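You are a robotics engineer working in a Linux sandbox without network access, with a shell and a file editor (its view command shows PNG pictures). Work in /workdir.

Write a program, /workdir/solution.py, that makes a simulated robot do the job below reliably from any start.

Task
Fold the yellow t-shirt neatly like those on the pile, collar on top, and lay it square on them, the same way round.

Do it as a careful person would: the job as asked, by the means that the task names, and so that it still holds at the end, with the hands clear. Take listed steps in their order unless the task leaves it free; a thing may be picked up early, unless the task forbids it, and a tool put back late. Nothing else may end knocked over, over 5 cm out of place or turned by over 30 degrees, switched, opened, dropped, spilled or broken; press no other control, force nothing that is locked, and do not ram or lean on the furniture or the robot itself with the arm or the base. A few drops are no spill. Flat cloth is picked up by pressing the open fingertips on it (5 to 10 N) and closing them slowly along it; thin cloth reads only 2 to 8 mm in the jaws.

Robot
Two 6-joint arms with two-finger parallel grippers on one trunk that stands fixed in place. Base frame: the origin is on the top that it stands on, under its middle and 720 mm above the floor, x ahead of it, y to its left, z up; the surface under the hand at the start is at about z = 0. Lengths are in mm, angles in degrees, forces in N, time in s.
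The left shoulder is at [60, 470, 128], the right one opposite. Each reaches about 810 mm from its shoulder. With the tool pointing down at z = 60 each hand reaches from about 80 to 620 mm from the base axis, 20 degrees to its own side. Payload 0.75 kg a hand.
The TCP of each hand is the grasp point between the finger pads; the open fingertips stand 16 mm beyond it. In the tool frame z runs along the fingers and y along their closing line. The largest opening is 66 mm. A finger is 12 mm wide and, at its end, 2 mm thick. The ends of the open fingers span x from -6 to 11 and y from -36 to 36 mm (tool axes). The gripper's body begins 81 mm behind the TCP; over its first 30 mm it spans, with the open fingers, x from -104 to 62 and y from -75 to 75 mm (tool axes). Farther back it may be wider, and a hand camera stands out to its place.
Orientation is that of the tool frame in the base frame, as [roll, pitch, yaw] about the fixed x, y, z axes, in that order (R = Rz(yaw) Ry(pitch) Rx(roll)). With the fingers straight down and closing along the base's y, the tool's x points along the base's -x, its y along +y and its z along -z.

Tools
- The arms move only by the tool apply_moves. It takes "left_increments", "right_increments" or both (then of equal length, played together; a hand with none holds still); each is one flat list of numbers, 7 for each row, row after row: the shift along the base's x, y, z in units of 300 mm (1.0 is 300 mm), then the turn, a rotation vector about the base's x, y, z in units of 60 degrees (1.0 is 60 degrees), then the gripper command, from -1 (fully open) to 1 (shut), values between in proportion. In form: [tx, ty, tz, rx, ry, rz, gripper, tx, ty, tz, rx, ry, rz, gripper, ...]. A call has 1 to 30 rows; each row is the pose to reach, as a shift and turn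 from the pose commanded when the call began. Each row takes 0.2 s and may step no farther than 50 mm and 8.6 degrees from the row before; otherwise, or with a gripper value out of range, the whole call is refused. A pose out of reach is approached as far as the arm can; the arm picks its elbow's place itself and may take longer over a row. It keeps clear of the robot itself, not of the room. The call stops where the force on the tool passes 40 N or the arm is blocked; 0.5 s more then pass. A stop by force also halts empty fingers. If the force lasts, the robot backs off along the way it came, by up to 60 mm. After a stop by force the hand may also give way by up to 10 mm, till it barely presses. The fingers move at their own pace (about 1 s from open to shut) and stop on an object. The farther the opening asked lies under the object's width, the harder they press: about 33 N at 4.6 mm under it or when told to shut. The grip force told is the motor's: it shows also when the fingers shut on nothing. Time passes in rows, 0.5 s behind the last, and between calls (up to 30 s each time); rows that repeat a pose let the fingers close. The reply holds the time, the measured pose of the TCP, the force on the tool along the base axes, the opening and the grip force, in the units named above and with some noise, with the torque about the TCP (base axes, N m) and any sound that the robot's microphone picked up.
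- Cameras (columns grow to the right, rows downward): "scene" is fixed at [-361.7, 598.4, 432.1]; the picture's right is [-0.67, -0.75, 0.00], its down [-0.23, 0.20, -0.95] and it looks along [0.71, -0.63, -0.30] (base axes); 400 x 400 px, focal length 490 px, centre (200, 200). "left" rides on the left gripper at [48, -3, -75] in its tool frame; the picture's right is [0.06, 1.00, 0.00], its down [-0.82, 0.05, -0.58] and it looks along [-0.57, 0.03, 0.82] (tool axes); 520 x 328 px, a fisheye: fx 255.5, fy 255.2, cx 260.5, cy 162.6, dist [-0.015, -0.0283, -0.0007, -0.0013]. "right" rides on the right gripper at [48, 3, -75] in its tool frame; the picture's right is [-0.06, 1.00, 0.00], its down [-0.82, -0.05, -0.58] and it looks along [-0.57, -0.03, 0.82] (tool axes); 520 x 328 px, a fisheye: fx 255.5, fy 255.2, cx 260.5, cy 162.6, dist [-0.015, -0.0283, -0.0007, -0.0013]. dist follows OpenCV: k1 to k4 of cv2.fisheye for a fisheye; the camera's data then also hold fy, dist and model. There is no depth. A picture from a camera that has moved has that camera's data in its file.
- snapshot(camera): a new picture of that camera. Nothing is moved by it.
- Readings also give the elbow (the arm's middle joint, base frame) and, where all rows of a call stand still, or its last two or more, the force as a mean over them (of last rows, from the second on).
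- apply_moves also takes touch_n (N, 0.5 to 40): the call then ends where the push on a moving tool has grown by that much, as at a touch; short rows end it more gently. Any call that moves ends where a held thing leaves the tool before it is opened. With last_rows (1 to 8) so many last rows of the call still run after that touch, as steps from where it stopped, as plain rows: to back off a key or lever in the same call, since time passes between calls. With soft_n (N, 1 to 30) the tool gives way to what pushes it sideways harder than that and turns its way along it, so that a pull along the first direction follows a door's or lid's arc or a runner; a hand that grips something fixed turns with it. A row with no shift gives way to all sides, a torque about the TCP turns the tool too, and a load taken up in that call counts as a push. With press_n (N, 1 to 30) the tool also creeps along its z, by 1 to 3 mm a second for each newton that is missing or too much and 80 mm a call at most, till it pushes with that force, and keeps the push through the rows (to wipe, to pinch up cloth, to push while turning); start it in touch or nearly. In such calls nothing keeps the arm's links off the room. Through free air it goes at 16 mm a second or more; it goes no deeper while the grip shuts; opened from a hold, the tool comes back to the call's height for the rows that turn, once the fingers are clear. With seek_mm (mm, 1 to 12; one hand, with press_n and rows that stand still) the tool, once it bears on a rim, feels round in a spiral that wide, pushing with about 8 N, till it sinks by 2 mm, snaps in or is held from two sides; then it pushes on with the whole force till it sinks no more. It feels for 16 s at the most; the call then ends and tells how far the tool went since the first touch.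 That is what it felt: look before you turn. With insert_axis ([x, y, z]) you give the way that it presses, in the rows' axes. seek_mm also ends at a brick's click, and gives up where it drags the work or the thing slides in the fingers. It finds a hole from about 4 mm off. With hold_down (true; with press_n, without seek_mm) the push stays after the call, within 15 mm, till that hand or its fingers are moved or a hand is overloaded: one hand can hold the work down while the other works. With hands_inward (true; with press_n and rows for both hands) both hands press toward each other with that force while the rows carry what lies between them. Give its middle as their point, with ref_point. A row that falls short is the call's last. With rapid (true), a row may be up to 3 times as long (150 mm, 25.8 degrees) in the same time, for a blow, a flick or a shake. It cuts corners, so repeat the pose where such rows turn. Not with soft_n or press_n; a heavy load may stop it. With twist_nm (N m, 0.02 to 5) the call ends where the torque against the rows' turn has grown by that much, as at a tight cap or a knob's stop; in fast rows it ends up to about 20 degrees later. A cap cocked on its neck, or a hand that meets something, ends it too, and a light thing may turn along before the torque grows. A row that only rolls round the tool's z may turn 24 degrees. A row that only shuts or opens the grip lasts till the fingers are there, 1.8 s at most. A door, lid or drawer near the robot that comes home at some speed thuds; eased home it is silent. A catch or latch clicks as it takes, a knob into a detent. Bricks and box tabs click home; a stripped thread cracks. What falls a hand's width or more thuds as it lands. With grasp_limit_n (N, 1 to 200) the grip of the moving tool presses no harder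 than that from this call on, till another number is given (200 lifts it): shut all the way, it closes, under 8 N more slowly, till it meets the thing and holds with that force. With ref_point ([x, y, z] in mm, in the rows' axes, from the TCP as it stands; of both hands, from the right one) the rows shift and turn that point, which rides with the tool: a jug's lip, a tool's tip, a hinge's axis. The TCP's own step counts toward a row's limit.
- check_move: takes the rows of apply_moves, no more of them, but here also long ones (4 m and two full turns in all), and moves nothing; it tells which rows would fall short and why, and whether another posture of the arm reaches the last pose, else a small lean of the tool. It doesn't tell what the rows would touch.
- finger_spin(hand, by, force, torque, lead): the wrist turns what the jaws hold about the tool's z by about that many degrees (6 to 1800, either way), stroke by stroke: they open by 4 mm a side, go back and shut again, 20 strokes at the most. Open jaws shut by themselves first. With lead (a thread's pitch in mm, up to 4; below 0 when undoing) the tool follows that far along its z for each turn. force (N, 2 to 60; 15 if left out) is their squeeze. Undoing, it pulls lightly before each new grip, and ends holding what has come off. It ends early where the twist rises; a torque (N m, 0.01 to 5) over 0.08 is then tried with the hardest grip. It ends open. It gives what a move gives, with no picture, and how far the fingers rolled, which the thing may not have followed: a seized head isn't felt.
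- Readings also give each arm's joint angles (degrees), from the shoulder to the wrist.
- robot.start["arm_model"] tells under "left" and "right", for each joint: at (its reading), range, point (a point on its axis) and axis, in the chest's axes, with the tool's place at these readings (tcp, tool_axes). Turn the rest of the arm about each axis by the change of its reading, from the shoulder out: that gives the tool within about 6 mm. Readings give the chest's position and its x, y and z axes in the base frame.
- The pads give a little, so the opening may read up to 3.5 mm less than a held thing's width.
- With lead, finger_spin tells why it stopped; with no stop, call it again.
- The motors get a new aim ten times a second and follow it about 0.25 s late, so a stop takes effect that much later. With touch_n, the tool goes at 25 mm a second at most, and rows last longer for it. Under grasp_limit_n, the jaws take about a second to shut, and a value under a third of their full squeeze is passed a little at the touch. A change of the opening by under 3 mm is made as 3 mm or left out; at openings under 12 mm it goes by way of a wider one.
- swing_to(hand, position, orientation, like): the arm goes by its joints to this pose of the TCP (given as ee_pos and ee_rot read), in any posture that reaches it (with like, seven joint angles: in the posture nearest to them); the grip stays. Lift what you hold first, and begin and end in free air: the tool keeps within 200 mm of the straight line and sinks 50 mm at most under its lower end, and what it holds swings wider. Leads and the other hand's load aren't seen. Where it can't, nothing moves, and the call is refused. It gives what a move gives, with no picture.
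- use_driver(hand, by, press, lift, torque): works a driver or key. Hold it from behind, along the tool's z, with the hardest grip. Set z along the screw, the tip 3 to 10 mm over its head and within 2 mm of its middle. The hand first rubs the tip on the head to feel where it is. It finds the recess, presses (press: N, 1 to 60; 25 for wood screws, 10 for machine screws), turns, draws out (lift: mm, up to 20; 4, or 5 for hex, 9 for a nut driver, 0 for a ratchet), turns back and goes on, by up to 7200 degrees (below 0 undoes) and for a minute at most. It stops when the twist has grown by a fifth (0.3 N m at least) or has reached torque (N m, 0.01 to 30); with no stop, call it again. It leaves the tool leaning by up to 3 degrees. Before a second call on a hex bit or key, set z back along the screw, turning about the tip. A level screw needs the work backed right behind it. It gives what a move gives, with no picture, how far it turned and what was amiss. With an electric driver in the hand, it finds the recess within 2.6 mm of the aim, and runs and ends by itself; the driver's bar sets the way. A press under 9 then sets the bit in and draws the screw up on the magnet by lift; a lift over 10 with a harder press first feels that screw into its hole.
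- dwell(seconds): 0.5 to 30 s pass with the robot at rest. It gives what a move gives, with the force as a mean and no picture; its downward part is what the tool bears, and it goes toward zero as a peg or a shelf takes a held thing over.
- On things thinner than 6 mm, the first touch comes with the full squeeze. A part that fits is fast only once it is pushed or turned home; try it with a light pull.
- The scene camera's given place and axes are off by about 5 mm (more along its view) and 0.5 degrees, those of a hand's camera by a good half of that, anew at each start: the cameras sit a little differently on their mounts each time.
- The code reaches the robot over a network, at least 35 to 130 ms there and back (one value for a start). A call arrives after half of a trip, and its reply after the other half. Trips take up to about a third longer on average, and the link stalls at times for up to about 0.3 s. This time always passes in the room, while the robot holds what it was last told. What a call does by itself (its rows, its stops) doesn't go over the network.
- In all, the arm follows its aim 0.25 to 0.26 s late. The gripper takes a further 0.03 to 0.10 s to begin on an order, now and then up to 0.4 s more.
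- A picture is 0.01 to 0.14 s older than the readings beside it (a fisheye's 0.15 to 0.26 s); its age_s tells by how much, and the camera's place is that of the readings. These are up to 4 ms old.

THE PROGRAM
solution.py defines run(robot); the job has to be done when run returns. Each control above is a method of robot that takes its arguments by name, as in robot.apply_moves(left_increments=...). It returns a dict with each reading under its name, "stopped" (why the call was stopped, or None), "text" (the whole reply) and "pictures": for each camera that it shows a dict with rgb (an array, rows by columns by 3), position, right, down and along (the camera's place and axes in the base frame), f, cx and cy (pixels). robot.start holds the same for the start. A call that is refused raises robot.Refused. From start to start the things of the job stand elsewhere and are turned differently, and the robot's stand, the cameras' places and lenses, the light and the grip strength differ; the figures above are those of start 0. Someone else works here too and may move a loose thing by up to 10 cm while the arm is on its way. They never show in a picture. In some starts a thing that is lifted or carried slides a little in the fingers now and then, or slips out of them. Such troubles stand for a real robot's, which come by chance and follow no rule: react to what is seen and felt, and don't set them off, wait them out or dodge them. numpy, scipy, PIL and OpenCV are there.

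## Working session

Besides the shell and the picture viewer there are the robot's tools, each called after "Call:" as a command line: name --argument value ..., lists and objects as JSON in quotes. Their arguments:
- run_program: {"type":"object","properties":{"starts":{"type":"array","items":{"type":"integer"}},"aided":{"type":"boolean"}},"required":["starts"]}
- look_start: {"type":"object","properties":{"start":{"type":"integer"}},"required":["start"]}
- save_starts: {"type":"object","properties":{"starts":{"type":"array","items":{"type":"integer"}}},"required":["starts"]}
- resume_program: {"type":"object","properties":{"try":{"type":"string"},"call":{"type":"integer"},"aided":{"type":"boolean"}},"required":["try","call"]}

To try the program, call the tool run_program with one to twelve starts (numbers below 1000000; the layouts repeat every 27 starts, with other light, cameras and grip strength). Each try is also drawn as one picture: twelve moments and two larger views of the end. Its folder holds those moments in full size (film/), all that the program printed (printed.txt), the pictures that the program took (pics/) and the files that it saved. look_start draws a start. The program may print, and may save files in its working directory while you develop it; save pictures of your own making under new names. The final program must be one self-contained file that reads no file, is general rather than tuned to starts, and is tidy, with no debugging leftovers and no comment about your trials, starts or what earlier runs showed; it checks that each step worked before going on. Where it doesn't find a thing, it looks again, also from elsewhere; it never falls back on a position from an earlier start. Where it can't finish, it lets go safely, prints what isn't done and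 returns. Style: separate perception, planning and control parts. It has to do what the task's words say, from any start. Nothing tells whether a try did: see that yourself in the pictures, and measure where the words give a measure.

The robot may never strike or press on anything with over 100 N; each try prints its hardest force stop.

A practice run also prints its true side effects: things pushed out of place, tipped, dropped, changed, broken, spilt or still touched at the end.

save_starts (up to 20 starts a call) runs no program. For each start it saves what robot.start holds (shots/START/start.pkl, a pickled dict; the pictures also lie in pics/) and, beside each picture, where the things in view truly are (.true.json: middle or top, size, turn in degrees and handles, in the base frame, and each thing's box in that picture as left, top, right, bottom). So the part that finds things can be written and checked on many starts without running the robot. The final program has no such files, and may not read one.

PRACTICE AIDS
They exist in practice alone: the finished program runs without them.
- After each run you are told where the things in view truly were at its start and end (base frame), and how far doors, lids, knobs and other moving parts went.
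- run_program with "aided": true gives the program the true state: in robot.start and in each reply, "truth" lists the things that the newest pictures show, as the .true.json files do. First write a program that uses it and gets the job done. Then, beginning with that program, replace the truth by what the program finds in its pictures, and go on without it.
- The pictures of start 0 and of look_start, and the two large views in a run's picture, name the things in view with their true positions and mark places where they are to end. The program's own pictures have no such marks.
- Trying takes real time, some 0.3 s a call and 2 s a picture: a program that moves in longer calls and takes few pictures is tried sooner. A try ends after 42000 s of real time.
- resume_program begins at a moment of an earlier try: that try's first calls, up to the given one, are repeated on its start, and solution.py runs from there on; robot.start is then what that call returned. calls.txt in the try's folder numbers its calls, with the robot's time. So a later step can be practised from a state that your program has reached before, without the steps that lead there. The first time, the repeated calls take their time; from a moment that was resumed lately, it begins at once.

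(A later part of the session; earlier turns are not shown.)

View /workdir/pics/a.png

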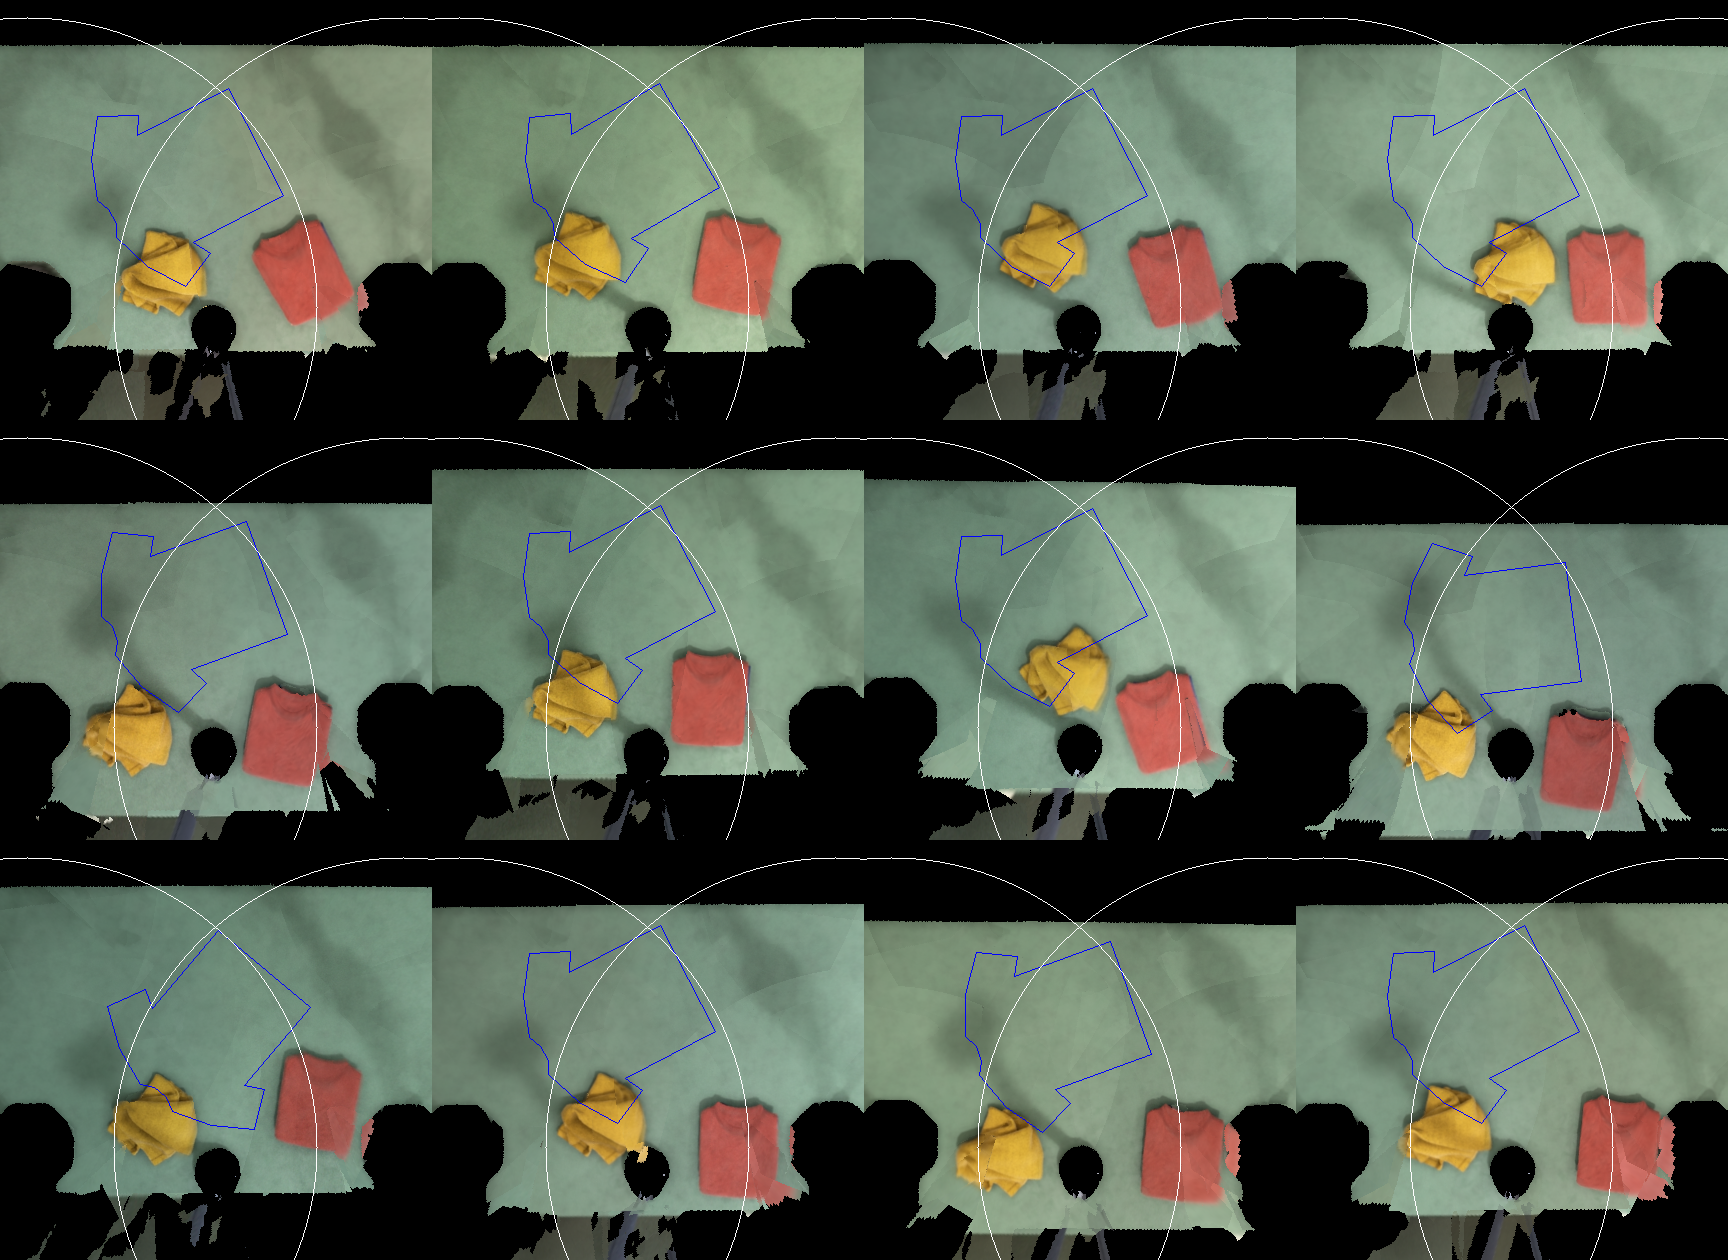

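```bash
cd /workdir; ls; ls src dev; wc -l src/*; cat src/a_geometry.py
```

```text
dev
pics
runs
shots
solution.py
src
start0
dev:
__pycache__
ba.py
ba_0.pkl
ba_1.pkl
ba_11.pkl
ba_13.pkl
ba_17.pkl
ba_19.pkl
ba_2.pkl
ba_20.pkl
ba_26.pkl
ba_4.pkl
ba_6.pkl
ba_9.pkl
build.py
cam.py
core.py
exp13.py
fitm.py
fitm2.py
fric.py
kin.py
lib0.py
mo.py
mock.py
mont.py
ov.py
t1.py
views.py

src:
a_geometry.py
b_perception.py
c_shape.py
d_planning.py
e_control.py
f_job.py
  164 src/a_geometry.py
  351 src/b_perception.py
  115 src/c_shape.py
  268 src/d_planning.py
  185 src/e_control.py
  198 src/f_job.py
 1281 total
"""Fold the yellow t-shirt like those on the pile and lay it square on them.

The shirt is drawn out of its heap, spread face down, folded at both sides and
in half, and carried to the pile. After every step the hands let go and their
cameras look at the result. Lengths are in mm and angles in degrees.
"""
import itertools
from collections import namedtuple

import cv2
import numpy as np
from scipy import ndimage
from scipy.optimize import least_squares
from scipy.spatial.transform import Rotation


class Setback(Exception):
    """A step did not work."""


class Unreachable(Setback):
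    """A step cannot be done from where things lie; nothing has moved."""


# ---------------------------------------------------------------------------
# Geometry and kinematics
# ---------------------------------------------------------------------------

HANDS = ("left", "right")
SIDE = {"left": 1, "right": -1}
SHOULDER = {hand: np.array([60.0, 470.0 * SIDE[hand], 128.0]) for hand in HANDS}
UPPER_ARM = np.array([59.5, 0.0, 300.0])
FOREARM = 300.0
WRIST_TO_TIP = 215.7
TCP_TO_TIP = 16.0
FULL_OPENING = 66.0
JOINT_LOW = np.array([-170.0, -100.0, 28.0, -160.0, 12.0, -172.0])
JOINT_HIGH = np.array([170.0, 68.0, 172.0, 160.0, 123.0, 172.0])
UP = np.array([0.0, 0.0, 1.0])

Links = namedtuple("Links", "elbow wrist tip tool roll_axis pitch_axis")


def unit(angle):
    angle = np.radians(angle)
    return np.stack([np.cos(angle), np.sin(angle)], -1)


def heading(vector):
    vector = np.asarray(vector)
    return np.degrees(np.arctan2(vector[..., 1], vector[..., 0]))


def length(vector):
    return np.linalg.norm(vector, axis=-1)


def wrap(angle):
    return (angle + 180.0) % 360.0 - 180.0


def at_height(xy, z):
    xy = np.asarray(xy, float)
    return np.concatenate([xy, np.broadcast_to(z, xy.shape[:-1])[..., None]], -1)


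def rotation(vector):
    vector = np.asarray(vector, float)
    matrices = Rotation.from_rotvec(vector.reshape(-1, 3), degrees=True).as_matrix()
    return matrices.reshape(vector.shape + (3,))


def rotation_between(start, end):
    turn = end @ np.swapaxes(start, -1, -2)
    vectors = Rotation.from_matrix(turn.reshape(-1, 3, 3)).as_rotvec(degrees=True)
    return vectors.reshape(turn.shape[:-1])


def rot_y(angle):
    return rotation(np.multiply.outer(angle, [0.0, 1.0, 0.0]))


def rot_z(angle):
    return rotation(np.multiply.outer(angle, UP))


def tool_axes(yaw, lean):
    """Fingers down and closing across `yaw`, then tipped along the 2-vector `lean`."""
    return rotation(np.cross(at_height(lean, 0.0), UP)) @ rot_z(yaw) @ rot_y(180.0)


def outward(hand, points):
    """Heading from the hand's shoulder to the points."""
    return heading(np.asarray(points)[..., :2] - SHOULDER[hand][:2])


def resample(corners, spacing):
    """Evenly spaced points along a closed polygon."""
    ring = np.vstack([corners, corners[:1]])
    way = np.r_[0.0, np.cumsum(length(np.diff(ring, axis=0)))]
    steps = np.arange(0.0, way[-1], spacing)
    return np.stack([np.interp(steps, way, column) for column in ring.T], -1)


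def forward(hand, joints):
    q = np.moveaxis(np.asarray(joints, float), -1, 0)
    upper = rot_z(q[0]) @ rot_y(q[1])
    fore = upper @ rot_y(q[2])
    rolled = fore @ rot_z(q[3])
    tool = rolled @ rot_y(q[4]) @ rot_z(q[5])
    elbow = SHOULDER[hand] + upper @ UPPER_ARM
    wrist = elbow + FOREARM * fore[..., 2]
    tip = wrist + WRIST_TO_TIP * tool[..., 2]
    return Links(elbow, wrist, tip, tool, fore[..., 2], rolled[..., 1])


def inverse(hand, tip, tool):
    """Elbow-up joint angles for a fingertip pose; out of reach, the arm comes out straight."""
    wrist = tip - WRIST_TO_TIP * tool[..., 2] - SHOULDER[hand]
    upper = length(UPPER_ARM)
    cosine = (length(wrist) ** 2 - upper ** 2 - FOREARM ** 2) / (2 * upper * FOREARM)
    bend = np.arccos(np.clip(cosine, -1.0, 1.0))
    crank = np.arctan2(UPPER_ARM[0], UPPER_ARM[2])
    shoulder = np.degrees(np.arctan2(length(wrist[..., :2]), wrist[..., 2]) - crank
                          - np.arctan2(FOREARM * np.sin(bend), upper + FOREARM * np.cos(bend)))
    waist, elbow = heading(wrist), np.degrees(bend + crank)
    rest = np.swapaxes(rot_z(waist) @ rot_y(shoulder + elbow), -1, -2) @ tool
    pitch = np.degrees(np.arccos(np.clip(rest[..., 2, 2], -1.0, 1.0)))
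    spin = np.degrees(np.arctan2(rest[..., 2, 1], -rest[..., 2, 0]))
    return np.stack([waist, shoulder, elbow, heading(rest[..., 2]), pitch, spin], -1)


def joint_margin(joints):
    return np.minimum(joints - JOINT_LOW, JOINT_HIGH - joints).min(-1)


class Arm:
    """Relates an arm's joint readings to where its fingertips and camera truly are."""

    # Joint offsets, shift of the base, turn and shift of the camera on its mount.
    SPREAD = np.array([1, 1, 1, 3, 3, 3, 3, 3, 3, 0.3, 0.3, 0.3, 3, 3, 3], float)
    WRIST_DROOP = 0.5

    def __init__(self, hand):
        self.hand = hand
        self.errors = np.zeros(len(self.SPREAD))

    def droop(self, joints):
        links = forward(self.hand, joints)
        torque = np.cross(UP, links.tool[..., 2]) * self.WRIST_DROOP
        droop = np.zeros(np.shape(joints))
        droop[..., 3] = (torque * links.roll_axis).sum(-1)
        droop[..., 4] = (torque * links.pitch_axis).sum(-1)
        return droop

    def links(self, joints, errors=None):
        errors = self.errors if errors is None else errors
        links = forward(self.hand, joints + errors[..., :6] + self.droop(joints))
        return links._replace(tip=links.tip + errors[..., 6:9])

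    def joints(self, tip, tool):
        joints = inverse(self.hand, tip - self.errors[6:9], tool)
        return joints - self.errors[:6] - self.droop(joints)
```

```bash
cd /workdir; cat src/b_perception.py
```

```text
# ---------------------------------------------------------------------------
# Perception: pictures, calibration and the top view
# ---------------------------------------------------------------------------

CELL = 2.5
GRID_ORIGIN = np.array([-220.0, -640.0])
GRID = GRID_ORIGIN + CELL * np.moveaxis(np.indices((420, 512)), 0, -1)


def to_cells(xy):
    return (np.asarray(xy) - GRID_ORIGIN) / CELL


def lookup(image, cells):
    cells = np.asarray(cells, float)
    values = ndimage.map_coordinates(image, cells.reshape(-1, 2).T, order=1, mode="nearest")
    return values.reshape(cells.shape[:-1])


def signed_distance(mask):
    """Distance in cells from the mask's border, negative inside."""
    return np.where(mask, 0.5 - ndimage.distance_transform_edt(mask),
                    ndimage.distance_transform_edt(~mask) - 0.5)


def largest_patch(mask):
    labels, count = ndimage.label(ndimage.binary_opening(mask))
    if not count:
        return np.zeros_like(mask)
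    return ndimage.binary_fill_holes(labels == np.bincount(labels.ravel())[1:].argmax() + 1)


def border(mask):
    contours, _ = cv2.findContours(mask.astype(np.uint8), cv2.RETR_EXTERNAL, cv2.CHAIN_APPROX_NONE)
    return GRID_ORIGIN + CELL * max(contours, key=len)[:, 0, ::-1]


def blur(image, sigma):
    return cv2.GaussianBlur(image.astype(np.float32), (0, 0), sigma)


def detail(image, valid, fine, coarse):
    """Band-pass filter that ignores what lies outside `valid`."""
    def smooth(sigma):
        return blur(image * valid, sigma) / (blur(valid, sigma) + 1e-4)
    return (smooth(fine) - smooth(coarse)) * valid


class View:
    """A picture of a hand's camera, sorted by colour, with the camera's pose."""

    # Turn and shift of the camera that the arm's model does not explain.
    SPREAD = np.array([0.3, 0.3, 0.3, 2.5, 2.5, 2.5])

    def __init__(self, arm, picture, joints):
        self.arm, self.picture, self.joints = arm, picture, joints
        read = forward(arm.hand, joints)
        self.mount_place = (np.asarray(picture["position"]) - read.tip) @ read.tool
        self.mount_axes = np.array([picture[k] for k in ("right", "down", "along")]) @ read.tool
        self.play = np.zeros(len(self.SPREAD))
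        self.sort_colours(np.asarray(picture["rgb"]))

    def sort_colours(self, rgb):
        logs = np.log(blur(rgb, 0.7) + 6.0)
        chroma = logs[..., [0, 2]] - logs[..., [1]]
        dark = logs.max(-1) < np.log(70.0)
        fingers = dark & (logs.max(-1) > np.log(30.0))
        if fingers.any():
            chroma -= np.median(chroma[fingers], 0)
        red, blue = chroma[..., 0], chroma[..., 1]
        grey = ndimage.binary_opening((length(chroma) < 0.11) | (dark & (blue > -0.4)), iterations=2)
        self.open = ~ndimage.binary_dilation(grey, iterations=3)
        self.yellow = (blue < -0.45) & (red > -0.05) & (red < -blue)
        self.table = ndimage.binary_erosion((red < -0.09) & (blue > -0.35) & ~dark, iterations=2)
        self.coloured = (red > 0.27) & ~self.yellow & (blue > -0.45)
        self.brightness = np.log(rgb[..., :2].mean(-1) + 6.0)

    def pose(self, change=None):
        """The camera's place and axes, for any changes to the arm's errors and the play."""
        values = np.r_[self.arm.errors, self.play] + (0.0 if change is None else change)
        links = self.arm.links(self.joints, values[..., :15])
        offset = links.tool @ (self.mount_place + values[..., 12:15])[..., None]
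        turn = rotation(values[..., 15:18]) @ links.tool @ rotation(values[..., 9:12])
        return links.tip + offset[..., 0] + values[..., 18:], self.mount_axes @ np.swapaxes(turn, -1, -2)

    def doubt(self):
        """How far the play may be from nothing; wider for a view that has proved to be far off."""
        return self.SPREAD * max(1.0, (length(self.play / self.SPREAD) / 2.5) ** 2)

    def rays(self, points):
        place, axes = self.pose()
        return (points - place) @ axes.T

    def ground(self, rays):
        """Where rays meet the table, and how that depends on the pose's parameters."""
        step = 0.01
        place, axes = self.pose(np.vstack([np.zeros(21), step * np.eye(21)]))
        way = rays @ axes
        spots = place[:, None, :2] - way[..., :2] * place[:, None, 2:] / way[..., 2:]
        return spots[0], np.moveaxis(spots[1:] - spots[0], 0, -1) / step

    def sample(self, points, *images):
        """The images' values where a grid of points shows; zero outside the picture."""
        lens, rays = self.picture, self.rays(points)
        radius = length(rays[..., :2]) + 1e-9
        angle = np.arctan2(radius, rays[..., 2])
        bent = angle * np.polyval(np.r_[np.asarray(lens["dist"])[::-1], 1.0], angle ** 2)
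        scale = np.where(angle < 1.1, bent, 100.0) / radius
        columns = (lens["cx"] + lens["f"] * scale * rays[..., 0]).astype(np.float32)
        rows = (lens["cy"] + lens["fy"] * scale * rays[..., 1]).astype(np.float32)
        return [cv2.remap(image.astype(np.float32), columns, rows, cv2.INTER_LINEAR) for image in images]

    def weight(self, points):
        """How well the points are seen: most from near by and from straight above."""
        way = self.pose()[0] - points
        return (way[..., 2] / length(way)) ** 4 * (400.0 / length(way)) ** 2

    def texture(self):
        """The table's mottling seen from above, and where it is seen."""
        image, table = self.sample(at_height(GRID, 0.0), blur(self.brightness, 0.7), self.table)
        valid = (table > 0.99).astype(np.float32)
        grain = detail(image, valid, 1.0, 5.0)
        if valid.any():
            grain /= 1.5 * np.median(np.abs(grain[valid > 0])) + 1e-9
        energy = blur(np.minimum(grain ** 2, 100.0), 3.5)
        return (grain / np.sqrt(1.0 + energy ** 2 / 4)).astype(np.float32), valid


def match_textures(first, second, search, half=18, spacing=26):
    """Table points of the first texture, and where the second one shows them."""
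    size = 2 * half + 1
    usable = (cv2.blur(first[1], (size, size)) > 0.9) & (cv2.blur(second[1], (size, size)) > 0.6)
    padded = np.pad(second[0], search + half)
    pairs = []
    for row, column in np.argwhere(usable[half:-half:spacing, half:-half:spacing]) * spacing + half:
        patch = first[0][row - half:row + half + 1, column - half:column + half + 1]
        window = padded[row:row + size + 2 * search, column:column + size + 2 * search]
        scores = cv2.matchTemplate(window, patch, cv2.TM_CCOEFF_NORMED)
        _, best, _, (j, i) = cv2.minMaxLoc(scores)
        if best > 0.5 and 0 < min(i, j) and max(i, j) < 2 * search:
            before, after = scores[[i - 1, i], [j, j - 1]], scores[[i + 1, i], [j, j + 1]]
            peak = [i, j] + 0.5 * (before - after) / (before + after - 2 * best - 1e-6)
            pairs.append([[row, column], peak + [row - search, column - search]])
    pairs = np.array(pairs, np.float32).reshape(-1, 2, 2)
    if len(pairs) < 5:
        return None
    _, agree = cv2.estimateAffine2D(pairs[:, 0].copy(), pairs[:, 1].copy(), ransacReprojThreshold=2.5)
    if agree is None or agree.sum() < 5:
        return None
    return at_height(GRID_ORIGIN + CELL * pairs[agree[:, 0] > 0].transpose(1, 0, 2), 0.0)


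def robust_rows(misfit, slope, scale):
    """Weighted rows of a least-squares problem in which points that fit badly count little."""
    weight = 0.5 / np.sqrt(1.0 + (length(misfit) / scale) ** 2)
    return (misfit * weight[:, None]).ravel(), (slope * weight[:, None, None]).reshape(misfit.size, -1)


def calibrate(arms, views):
    """Find the arms' errors from how the table's mottling lines up between the views."""
    owners = [(arms[hand], "errors") for hand in HANDS] + [(view, "play") for view in views]
    ends = np.cumsum([len(owner.SPREAD) for owner, _ in owners])
    slots = np.split(np.arange(ends[-1]), ends[:-1])
    columns = [np.r_[slots[HANDS.index(view.arm.hand)], slot] for view, slot in zip(views, slots[2:])]
    for search in (36, 12, 4):
        textures = [view.texture() for view in views]
        ties = []
        for i, j in itertools.combinations(range(len(views)), 2):
            points = match_textures(textures[i], textures[j], search)
            if points is not None:
                ties.append((i, views[i].rays(points[0]), j, views[j].rays(points[1])))
        for scale in (30.0, 8.0, 2.0):
            values = np.concatenate([getattr(*owner) for owner in owners])
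            doubt = np.concatenate([Arm.SPREAD] * 2 + [view.doubt() for view in views])
            normal, gradient = np.diag(doubt ** -2.0), values / doubt ** 2
            for i, rays_i, j, rays_j in ties:
                (spots_i, slope_i), (spots_j, slope_j) = views[i].ground(rays_i), views[j].ground(rays_j)
                slope = np.zeros(spots_i.shape + values.shape)
                slope[..., columns[i]] += slope_i
                slope[..., columns[j]] -= slope_j
                misfit, slope = robust_rows(spots_i - spots_j, slope, scale)
                normal += slope.T @ slope
                gradient += slope.T @ misfit
            values -= np.linalg.solve(normal, gradient)
            for owner, slot in zip(owners, slots):
                setattr(*owner, values[slot])
    if len(ties) < len(views):
        raise Setback("the cameras' views of the table do not line up")


def table_texture(views):
    """The table's mottling from all views, as a reference for later ones."""
    grains, valids = zip(*(view.texture() for view in views))
    weights = np.array([valid * view.weight(at_height(GRID, 0.0)) for valid, view in zip(valids, views)])
    grain = (weights * grains).sum(0) / (weights.sum(0) + 1e-6)
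    return grain.astype(np.float32), (weights.sum(0) > 0.02).astype(np.float32)


def register(view, reference):
    """Refine a view's pose against the table's mottling."""
    points = match_textures(view.texture(), reference, 12, spacing=13)
    if points is None:
        return
    rays = view.rays(points[0])
    for scale in (8.0, 2.0, 2.0):
        spots, slope = view.ground(rays)
        misfit, slope = robust_rows(spots - points[1, :, :2], slope[..., 15:], scale)
        view.play = view.play - np.linalg.solve(slope.T @ slope + np.diag(view.doubt() ** -2.0),
                                                slope.T @ misfit + view.play / view.doubt() ** 2)


def vote(views, colour, points):
    """The share of the views that show a colour at a grid of points, and their total weight."""
    votes, total = 0.0, 0.0
    for view in views:
        shown, visible = view.sample(points, getattr(view, colour), view.open)
        weight = view.weight(points) * (visible > 0.99)
        votes, total = votes + weight * shown, total + weight
    return votes / (total + 1e-9), total


class Outline:
    """The yellow shirt seen from above, taken to lie at a given height."""

    def __init__(self, views, height):
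        self.views, self.height = views, height
        share, weight = vote(views, "yellow", at_height(GRID, height))
        seen = weight > 0.02
        nearest_seen = ndimage.distance_transform_edt(~seen, return_distances=False, return_indices=True)
        self.mask = largest_patch(blur((share > 0.65)[tuple(nearest_seen)], 1.0) > 0.5)
        if (self.mask & seen).sum() * CELL ** 2 < 5000:
            raise Setback("the yellow shirt is not in view")
        self.field = CELL * signed_distance(self.mask)
        self.points = resample(border(self.mask), 4.0)
        self.centre = GRID[self.mask].mean(0)
        self.area = self.mask.sum() * CELL ** 2
        self.hidden = (lookup(seen.astype(float), to_cells(self.points)) < 0.5).mean()

    def distance(self, xy):
        return lookup(self.field, to_cells(xy))

    def corners(self, reach=45.0):
        """The outline's corners, sharpest first, as (point, inward heading, opening angle)."""
        steps = int(reach / 4.0)
        before = np.roll(self.points, steps, 0) - self.points
        after = np.roll(self.points, -steps, 0) - self.points
        angle = np.abs(wrap(heading(before) - heading(after)))
        inward = heading(before / length(before)[:, None] + after / length(after)[:, None])
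        angle[self.distance(self.points + 8.0 * unit(inward)) > 0] = 180.0
        sharpest = angle <= ndimage.minimum_filter1d(angle, steps + 1, mode="wrap")
        found = sorted(np.flatnonzero(sharpest & (angle < 140)), key=lambda i: angle[i])
        return [Corner(self.points[i], inward[i], angle[i]) for i in found]

    def corner_near(self, point, inward, radius=45.0):
        """The spot of the outline near `point` that stands out farthest against `inward`."""
        offsets = self.points - point
        near = length(offsets) < max(radius, length(offsets).min() + 10.0)
        depth = offsets[near] @ unit(inward)
        return Corner(self.points[near][depth < depth.min() + 2.0].mean(0), inward, 90.0)

    def shift_in(self, view, point, radius=70.0, search=8):
        """How far from its known place a close view shows the outline around `point`."""
        steps = np.arange(-radius, radius + 1, CELL)
        patch = point + np.stack(np.meshgrid(steps, steps, indexing="ij"), -1)
        shown, visible = view.sample(at_height(patch, self.height), view.yellow, view.open)
        weight = (visible > 0.99) * np.exp(-(length(patch - point) / 50.0) ** 2)
        shifts = CELL / 2 * (np.moveaxis(np.indices((4 * search + 1,) * 2), 0, -1).reshape(-1, 2) - 2 * search)
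        misfit = np.array([(weight * np.abs(np.clip(0.5 - self.distance(patch - shift) / 4, 0, 1) - shown)).sum()
                           for shift in shifts]) / (weight.sum() + 1e-6)
        best = np.argmin(misfit + 1e-4 * length(shifts) ** 2)
        if misfit[best] > 0.2 or np.abs(shifts[best]).max() >= CELL * search:
            raise Setback("the shirt is no longer where it was seen")
        return shifts[best]


Corner = namedtuple("Corner", "point inward angle")


class Box(namedtuple("Box", "centre heading width length")):
    """A rectangle on the table; its length runs along `heading`."""

    @classmethod
    def around(cls, points, near_heading):
        angle = cv2.minAreaRect(points.astype(np.float32))[2]
        angle = near_heading + (angle - near_heading + 45.0) % 90.0 - 45.0
        axes = unit(np.array([angle - 90.0, angle]))
        low, high = (points @ axes.T).min(0), (points @ axes.T).max(0)
        return cls((low + high) / 2 @ axes, angle, *(high - low))

    def place(self, local):
        return self.centre + np.asarray(local) @ unit(np.array([self.heading - 90.0, self.heading]))

    def local(self, xy):
        return (xy - self.centre) @ unit(np.array([self.heading - 90.0, self.heading])).T

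    def distance(self, xy):
        beyond = np.abs(self.local(xy)) - [self.width / 2, self.length / 2]
        return length(np.maximum(beyond, 0.0)) + np.minimum(beyond.max(-1), 0.0)


def neckline_strength(views, colour, top, toward, height):
    """How clearly the dark seam of a front neckline shows below the collar's top at `top`."""
    frame = Box(top, toward, 0.0, 0.0)
    patch = at_height(frame.place(np.moveaxis(np.mgrid[-90:91:2.0, -120:21:2.0], 0, -1)), height)
    grain, total = 0.0, 1e-6
    for view in views:
        image, valid = view.sample(patch, view.brightness, getattr(view, colour) & view.open)
        valid = ndimage.binary_erosion(valid > 0.99, iterations=2)
        weight = valid * view.weight(patch) ** 2
        grain, total = grain + weight * detail(image, valid, 1.0, 4.0), total + weight
    across = np.arange(-44.0, 45.0, 2.0)
    curve = np.stack([across + 90.0, 58.0 + 42.0 * np.abs(across / 58.0) ** 2.6], -1)
    shifts = np.moveaxis(np.mgrid[-10:11:2.0, -12:13:2.0], 0, -1).reshape(-1, 1, 2)
    darkness = -lookup(grain / total, (curve + shifts) / 2.0)
    return np.percentile(darkness, 35, axis=1).max()


def collar_box(views, colour, points, height):
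    """The rectangle round a folded shirt, headed to the end where its neckline shows."""
    boxes = [Box.around(points, angle) for angle in (0.0, 90.0, 180.0, -90.0)]
    strengths = [neckline_strength(views, colour, box.place([0.0, box.length / 2]), box.heading, height)
                 for box in boxes]
    return boxes[int(np.argmax(strengths))], max(strengths)


def find_pile(views):
    """The top shirt of the pile as a Box headed to its collar, and the pile's height."""
    share, weight = vote(views, "coloured", at_height(GRID, 30.0))
    patch = largest_patch((share > 0.5) & (weight > 0.05))
    if patch.sum() * CELL ** 2 < 15000:
        raise Setback("the pile is not in view")
    around = ndimage.find_objects(ndimage.binary_dilation(patch, iterations=20).astype(int))[0]

    def disagreement(height):
        share, weight = vote(views, "coloured", at_height(GRID[around], height))
        return (share * (1 - share) * (weight > 0.05)).sum()

    height = min(np.arange(10.0, 100.0, 3.0), key=disagreement)
    share, weight = vote(views, "coloured", at_height(GRID, height))
    points = resample(border(largest_patch((share > 0.6) & (weight > 0.05))), 4.0)
    return collar_box(views, "coloured", points, height + 10.0)[0], height + 10.0


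def find_walls(views):
    """The table's far and side edges, as outward normals and their distances from the origin."""
    count = sum(view.sample(at_height(GRID, 0.0), view.table)[0] > 0.9 for view in views)
    hull = cv2.convexHull(border(largest_patch(count >= 2)).astype(np.float32))[:, 0]
    normals = unit(np.arange(-100.0, 101.0, 2.0))
    return normals, (hull @ normals.T).max(0)
```

```bash
cd /workdir; cat src/c_shape.py; cat src/d_planning.py
```

```text
# ---------------------------------------------------------------------------
# Perception: the shirt's shape
# ---------------------------------------------------------------------------

# The pattern of a flat t-shirt about its middle: across to the right, and along to the collar.
HEM = np.array([150.0, -210.0])
ARMPIT = np.array([150.0, 45.0])
CUFF = np.array([195.0, 20.0])
SLEEVE = np.array([239.0, 113.0])
SHOULDER_SEAM = np.array([150.0, 175.0])
COLLAR = np.array([52.0, 210.0])
NECK = np.array([20.0, 194.0])
HEM_INWARD, SLEEVE_INWARD = 135.0, 195.0
HALF_PATTERN = np.array([HEM, ARMPIT, CUFF, SLEEVE, SHOULDER_SEAM, COLLAR, NECK])
PATTERN = np.vstack([HALF_PATTERN, HALF_PATTERN[::-1] * [-1, 1]])
PATTERN_POINTS = resample(PATTERN, 14.0)
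PATTERN_CELL, PATTERN_SPAN = 2.0, 600.0


def pattern_field():
    size = int(2 * PATTERN_SPAN / PATTERN_CELL)
    corners = ((PATTERN[:, ::-1] + PATTERN_SPAN) / PATTERN_CELL).round().astype(np.int32)
    return PATTERN_CELL * signed_distance(cv2.fillPoly(np.zeros((size, size), np.uint8), [corners], 1) > 0)


PATTERN_FIELD = pattern_field()


def beyond_fold(points, angle, offset):
    """How far points lie beyond a fold line, and the line's normal."""
    normal = unit(angle)
    return (points * normal).sum(-1, keepdims=True) - np.asarray(offset)[..., None], normal


def folded(points, folds):
    for angle, offset in folds:
        beyond, normal = beyond_fold(points, angle, offset)
        points = points - 2 * np.maximum(beyond, 0.0) * normal
    return points


class Shape:
    """The pattern lying on the table, folded along lines given as (normal's angle, offset)."""

    def __init__(self, centre, toward, folds=()):
        self.frame = Box(np.asarray(centre, float), toward, 0.0, 0.0)
        self.folds = [tuple(fold) for fold in folds]

    def place(self, points):
        return self.frame.place(folded(np.asarray(points, float), self.folds))

    def corner(self, point, inward, side):
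        """A corner of the pattern's right half, or for side -1 its mirror image, on the table."""
        tip, inside = self.place(np.array([point, point + 5.0 * unit(inward)]) * [side, 1])
        return Corner(tip, heading(inside - tip), 90.0)

    def layers(self, xy):
        """The signed distance of table points from each layer."""
        points = self.frame.local(xy)[None]
        cut = np.full(points.shape[:-1], -np.inf)
        for angle, offset in reversed(self.folds):
            beyond, normal = beyond_fold(points, angle, offset)
            cut = np.concatenate([np.maximum(cut, beyond[..., 0])] * 2)
            points = np.concatenate([points, points - 2 * beyond * normal])
        return np.maximum(cut, lookup(PATTERN_FIELD, (points + PATTERN_SPAN) / PATTERN_CELL))

    def errors(self, outline):
        """How far the outline is from this shape, and this shape's edges are outside the outline."""
        return np.r_[self.layers(outline.points[::3]).min(0),
                     np.maximum(outline.distance(self.place(PATTERN_POINTS)), 0.0)]

    def misfit(self, outline):
        return np.sqrt(np.mean(self.errors(outline) ** 2))

    def fitted(self, outline):
        def shape(values):
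            return Shape(values[:2], values[2], values[3:].reshape(-1, 2))
        start = np.r_[self.frame.centre, self.frame.heading, np.ravel(self.folds)]
        return shape(least_squares(lambda values: shape(values).errors(outline), start, x_scale="jac",
                                   loss="soft_l1", f_scale=3.0, max_nfev=25).x)


def fit_shape(outline, fold_count):
    """The shape with so many folds that explains the outline best."""
    angles = np.arange(0.0, 360.0, 5.0)
    count = (1, 1500, 12000)[fold_count]
    folds = np.random.default_rng(0).uniform([0.0, 0.0], [360.0, 200.0], (count, fold_count, 2))
    points = folded(PATTERN_POINTS[None, ::2], np.moveaxis(folds, 0, -1)[..., None])
    # Convex hulls are compared by their extents in all directions. The first
    # harmonic of these tells where a hull lies, the others what it looks like.
    models = np.fft.rfft([(outline_points @ unit(angles).T).max(0) for outline_points in points])
    seen = np.fft.rfft((outline.points @ unit(angles).T).max(0))
    models[:, 1] = seen[1] = 0.0
    energy = np.fft.irfft(np.abs(models) ** 2)[:, :1]
    mismatch = energy - 2 * np.fft.irfft(seen * models.conj())
    mismatch[mismatch > ndimage.minimum_filter1d(mismatch, 5, mode="wrap")] = np.inf
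    shapes = []
    for index in np.argsort(mismatch, axis=None)[:(6, 60, 200)[fold_count]]:
        sample, turn = np.unravel_index(index, mismatch.shape)
        shape = Shape([0.0, 0.0], 90.0 + angles[turn], folds[sample])
        gap = ((outline.points @ unit(angles).T).max(0) - (shape.place(PATTERN_POINTS) @ unit(angles).T).max(0))
        shapes.append(Shape(2 * gap @ unit(angles) / len(angles), shape.frame.heading, shape.folds))
    shapes.sort(key=lambda shape: shape.misfit(outline))
    return min((shape.fitted(outline) for shape in shapes[:10]), key=lambda shape: shape.misfit(outline))


def free_corner(shape, outline, point, inward, side):
    """A corner of the shape as the outline shows it, or None where another layer lies by it."""
    corner = shape.corner(point, inward, side)
    seen = outline.corner_near(corner.point, corner.inward)
    if (shape.layers(corner.point) < 15.0).sum() > 1 or length(seen.point - corner.point) > 40.0:
        return None
    return seen


# ---------------------------------------------------------------------------
# Planning: free space and the hands' paths
# ---------------------------------------------------------------------------

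# Balls that cover a hand: place from the fingertips in tool axes, and radius.
HAND_BALLS = np.array([
    [0, -36, -4, 8], [0, 36, -4, 8], [0, -42, -55, 18], [0, 42, -55, 18],
    [0, -52, -112, 26], [0, 0, -112, 28], [0, 52, -112, 26], [45, 0, -100, 22],
    [-76, 0, -130, 32], [-35, 0, -140, 32], [0, 0, -165, 36], [0, 0, -215, 36]], float)
BALL_RADII = np.r_[HAND_BALLS[:, 3], [30.0] * 4]
FINGER_BALLS = 4
POST_FOOT_RADIUS, POST_FOOT_HEIGHT, POST_RADIUS, POST_SLOPE = 55.0, 100.0, 25.0, 0.3
BASE_RADIUS = 110.0
HOVER = 45.0

# A waypoint: the turn counts from the pinch, the pace is in mm a row, and a rest ends a leg.
Way = namedtuple("Way", "point height turn pace rest", defaults=(0.0, 40.0, False))
Path = namedtuple("Path", "tips tools")
Carry = namedtuple("Carry", "paths paces rests")


def balls(links):
    hand = links.tip[..., None, :] + HAND_BALLS[:, :3] @ np.swapaxes(links.tool, -1, -2)
    share = np.array([0.15, 0.3, 0.45, 0.6])[:, None]
    forearm = links.wrist[..., None, :] * (1 - share) + links.elbow[..., None, :] * share
    return np.concatenate([hand, forearm], -2)


def gap_between(first, second):
    """The free distance between two hands' balls."""
    distances = length(first[..., :, None, :] - second[..., None, :, :])
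    return (distances - BALL_RADII[:, None] - BALL_RADII).min((-1, -2))


class Room:
    """What the hands keep clear of: the table, the robot's post, and once seen the walls and the pile."""

    def __init__(self):
        self.walls = None
        self.pile, self.pile_top = None, 0.0

    def wall_distance(self, xy):
        if self.walls is None:
            return np.full(np.shape(xy)[:-1], np.inf)
        normals, distances = self.walls
        return (distances - xy @ normals.T).min(-1)

    def surface(self, xy, margin=0.0):
        if self.pile is None:
            return np.zeros(np.shape(xy)[:-1])
        return self.pile_top * (self.pile.distance(xy) < margin)

    def clearance(self, centres):
        """The least free distance round a hand's balls; only the fingers may touch down."""
        xy, z = centres[..., :2], centres[..., 2]
        foot = np.maximum(length(xy) - POST_FOOT_RADIUS, z - POST_FOOT_HEIGHT)
        post = length(xy + np.maximum(z - 80.0, 0.0)[..., None] * [POST_SLOPE, 0.0]) - POST_RADIUS
        bases = [np.maximum(length(xy - SHOULDER[hand][:2]) - 70.0, z - 150.0) for hand in HANDS]
        free = np.min([self.wall_distance(xy), foot, post, *bases], 0) - BALL_RADII - 10.0
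        above = z - self.surface(xy, BALL_RADII) - BALL_RADII
        return np.minimum(free.min(-1), above[..., FINGER_BALLS:].min(-1))


class Planner:
    """Chooses how the hands stand to pinch the cloth and how they lean as they carry it."""

    LEANS = np.arange(0.0, 101.0, 5.0)

    def __init__(self, arms, room):
        self.arms, self.room = arms, room

    def feasible(self, hand, tips, tools):
        joints = self.arms[hand].joints(tips, tools)
        return (joint_margin(joints) > 0) & (self.room.clearance(self.balls(hand, joints)) > 0)

    def balls(self, hand, joints):
        return balls(self.arms[hand].links(joints))

    def stances(self, hand, corner, floor):
        """The yaws and tilts in which the hand can pinch a spot, best first, with their costs."""
        skew, flip, tilt = (grid.ravel() for grid in np.meshgrid(
            np.arange(-90.0, 90.0, 10.0), [0.0, 180.0], np.arange(-42.0, 43.0, 7.0)))
        yaw = corner.inward + skew + flip
        tools = tool_axes(yaw, tilt[:, None] * unit(yaw))
        usable = np.all([self.feasible(hand, at_height(corner.point, floor + z), tools) for z in (0.0, HOVER)], 0)
        cost = (np.abs(skew) + np.maximum(np.abs(skew) - 45.0, 0.0) + 0.5 * np.abs(tilt)
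                + 0.04 * np.abs(wrap(yaw - outward(hand, corner.point))))
        order = np.flatnonzero(usable)[np.argsort(cost[usable])]
        return [(cost[i], yaw[i], tilt[i]) for i in order]

    def path(self, hand, tips, turns, yaw, tilt, least_lean):
        """The path through `tips` that leans the tool outward as little as the arm allows, or None."""
        travelled = np.r_[0.0, np.cumsum(length(np.diff(tips, axis=0)))]
        kept = np.clip(1.0 - travelled / 300.0, 0.0, 1.0)[:, None] * tilt * unit(yaw)
        radial = unit(outward(hand, tips))
        tools = tool_axes((yaw + turns)[:, None], kept[:, None] + self.LEANS[:, None] * radial[:, None])
        lean = self.LEANS + (kept * radial).sum(-1, keepdims=True)
        cost = np.where(self.feasible(hand, tips[:, None], tools),
                        self.LEANS + 3.0 * np.maximum(least_lean - lean, 0.0), np.inf)
        change = np.abs(self.LEANS[:, None] - self.LEANS)
        change = np.where(change <= 10.0, change ** 2, np.inf)
        total, choices = np.where(self.LEANS == 0.0, 0.0, np.inf), []
        for row in cost[1:]:
            choices.append((total + change).argmin(1))
            total = (total + change).min(1) + row
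        if not np.isfinite(total.min()):
            return None
        steps = [total.argmin()]
        for choice in reversed(choices):
            steps.append(choice[steps[-1]])
        leans = ndimage.uniform_filter1d(ndimage.maximum_filter1d(self.LEANS[steps[::-1]], 3), 3)
        leans[0] = 0.0
        return Path(tips, tool_axes(yaw + turns, kept + leans[:, None] * radial))

    def carry(self, corners, ways):
        """Plan pinching at `corners` and going along `ways`; the last leg is that of the opened hands."""
        floors = {hand: float(self.room.surface(corner.point)) for hand, corner in corners.items()}
        marks = {hand: np.array([[*corners[hand].point, floors[hand], 0.0]]
                                + [[*way.point, way.height, way.turn] for way in ways[hand]]) for hand in corners}
        stretches = np.max([length(np.diff(mark, axis=0) * [1, 1, 1, 3]) for mark in marks.values()], 0)
        counts = np.ceil(stretches / 20.0 + 1e-6).astype(int)
        stops = np.r_[0, np.cumsum(counts)]
        samples = {hand: np.stack([np.interp(np.arange(stops[-1] + 1), stops, column) for column in mark.T], -1)
                   for hand, mark in marks.items()}
        lead = next(iter(ways.values()))
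        paces = np.repeat([way.pace for way in lead], counts)
        rests = [0] + [stop for stop, way in zip(stops[1:], lead) if way.rest]
        known = {}

        def option(hand, stance, least_lean):
            key = (hand, stance, least_lean)
            if key not in known:
                known[key] = self.path(hand, samples[hand][:, :3], samples[hand][:, 3], *stance[1:], least_lean)
            return known[key]

        stances = [self.stances(hand, corners[hand], floors[hand])[:60] for hand in corners]
        for choice in sorted(itertools.product(*stances), key=lambda pair: sum(stance[0] for stance in pair)):
            for least_lean in (0.0, 30.0)[:len(corners)]:
                paths = {}
                for hand, stance in zip(corners, choice):
                    paths[hand] = option(hand, stance, least_lean)
                    if paths[hand] is None:
                        break
                else:
                    if self.apart(paths):
                        return Carry(paths, paces, rests)
        raise Unreachable("the hands cannot reach that far")

    def apart(self, paths):
        centres = [self.balls(hand, self.arms[hand].joints(*path)) for hand, path in paths.items()]
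        return len(centres) < 2 or gap_between(*centres).min() > 8.0

    def travel(self, starts, goals):
        """Joint paths through free air, with the hands' spin timed so that it hits nothing."""
        share = np.linspace(0.0, 1.0, 41)[:, None]
        options = {}
        for hand in HANDS:
            timings = [np.hstack([share] * 5 + [spin]) for spin in
                       (share, np.minimum(2 * share, 1.0), np.maximum(2 * share - 1, 0.0))]
            options[hand] = [starts[hand] + timing * (goals.get(hand, starts[hand]) - starts[hand])
                             for timing in timings]

        def room_left(pair):
            centres = [self.balls(hand, joints) for hand, joints in zip(HANDS, pair)]
            return min(10.0, gap_between(*centres).min(), *(self.room.clearance(c).min() for c in centres))

        best = max(itertools.product(*options.values()), key=room_left)
        return {hand: joints for hand, joints in zip(HANDS, best) if hand in goals}, room_left(best)


def view_pose(hand, tip, lean, spin):
    toward = outward(hand, tip)
    return np.array(tip, float), tool_axes(toward + SIDE[hand] * spin, lean * unit(toward))


# ---------------------------------------------------------------------------
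# Planning: what to do with the cloth
# ---------------------------------------------------------------------------

REACH = 725.0
PINCH_DEPTH = 14.0
SIDE_HANG = 450.0
LET_GO, RETREAT = 9.0, 75.0


def inset(corner, depth=PINCH_DEPTH):
    return corner._replace(point=corner.point + depth * unit(corner.inward))


def choose_placement(room, width):
    """Where the flat shirt is to lie so that the hands reach all its folds with most to spare."""
    x, y, toward = (grid.ravel() for grid in np.meshgrid(
        np.arange(240.0, 480.0, 8.0), np.arange(-20.0, 240.0, 8.0), np.arange(85.0, 141.0, 2.5)))
    centres = np.stack([x, y], -1)
    axes = unit(np.stack([toward - 90.0, toward], -1))

    def place(*points):
        return centres[:, None] + np.array(points) @ axes

    def reach(hand, *points):
        return REACH - length(place(*points) - SHOULDER[hand][:2])

    near = np.array([-1, 1])
    hem, sleeve = HEM + PINCH_DEPTH * unit(HEM_INWARD), SLEEVE + PINCH_DEPTH * unit(SLEEVE_INWARD)
    hung = sleeve + SIDE_HANG * unit(heading(SLEEVE - HEM) + 90.0)
    outline = place(*PATTERN_POINTS[::3])
    margins = [reach("right", hem, hem * near), reach("left", sleeve),
               reach("left", [width / 2 - 12.0, hem[1]]) + 15.0, reach("right", [12.0 - width / 2, 185.0]),
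               room.wall_distance(place(hem, sleeve)) - 45.0,
               room.pile.distance(outline) - 5.0, room.pile.distance(place(hem * near)) - 45.0,
               length(outline) - POST_FOOT_RADIUS - 20.0, length(place(sleeve * near)) - 125.0,
               length(place(hung) - SHOULDER["left"][:2]) - 200.0]
    best = np.hstack(margins).min(1).argmax()
    return Shape(centres[best], toward[best])


def letting_go(point, floor, turn, pace=25.0):
    return [Way(point, floor + LET_GO, turn, pace, True), Way(point, floor + RETREAT, turn, 40.0, True)]


def dragging(room, corner, escape, turn):
    """Pull a corner out toward `escape`, let the shirt hang from it and trail it over the table."""
    start = np.array([260.0, -10.0])
    toward = next((angle for angle in np.arange(50.0, 90.0, 2.0)
                   if room.wall_distance(start + 470.0 * unit(angle)) > 110.0), 90.0)
    turn = wrap(toward + 180.0 - corner.inward) + turn
    clear = corner.point + 80.0 * unit(escape)
    floor = float(room.surface(corner.point))
    return [Way(corner.point + 20.0 * unit(escape), floor + 35.0), Way(clear, floor + 100.0),
            Way(0.8 * clear + 0.2 * start, 300.0, 0.4 * turn, 45.0), Way(start, 520.0, turn, 45.0, True),
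            Way(start + 60.0 * unit(toward), 450.0, turn, 35.0), Way(start + 430.0 * unit(toward), 60.0, turn, 45.0),
            *letting_go(start + 470.0 * unit(toward), 0.0, turn)]


def laying(room, starts, ends, toward, hang, drag):
    """Lift the cloth until it hangs free, and lay it down along `toward` with the hands at `ends`."""
    def across(corners):
        return heading(corners["left"].point - corners["right"].point)

    floor = float(max(room.surface(end.point, 30.0) for end in ends.values()))
    ways = {}
    for hand, start in starts.items():
        end = ends[hand]
        turn = wrap(end.inward - start.inward)
        if len(starts) == 2:
            to_other = 90.0 + 90.0 * SIDE[hand]
            turn = (wrap(across(ends) - across(starts)) + wrap(end.inward - across(ends) - to_other)
                    - wrap(start.inward - across(starts) - to_other))
        hung = end.point - (hang + drag - 20.0) * unit(toward)
        rise = float(room.surface(start.point))
        ways[hand] = [Way(start.point, rise + 40.0, 0.0, 30.0),
                      Way(0.7 * start.point + 0.3 * hung, floor + 0.7 * hang + 20.0, 0.3 * turn, 45.0),
                      Way(hung, floor + hang + 25.0, turn, 45.0, True),
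                      Way(hung + 40.0 * unit(toward), floor + hang - 25.0, turn, 30.0),
                      Way(end.point - (drag + 25.0) * unit(toward), floor + 40.0, turn),
                      *letting_go(end.point, floor, turn)]
    return ways


def folding(start, end, floor):
    """A low arc that rolls the cloth over from one point to another."""
    span = length(end - start)
    top = min(30.0 + 0.25 * span, 85.0)
    arc = [(0.06, 0.55), (0.25, 0.9), (0.5, 1.0), (0.75, 0.85), (0.93, 0.45)]
    return [Way(start + share * (end - start), floor + rise * top, 0.0, 32.0) for share, rise in arc] \
        + letting_go(end, floor, 0.0, 20.0)
```

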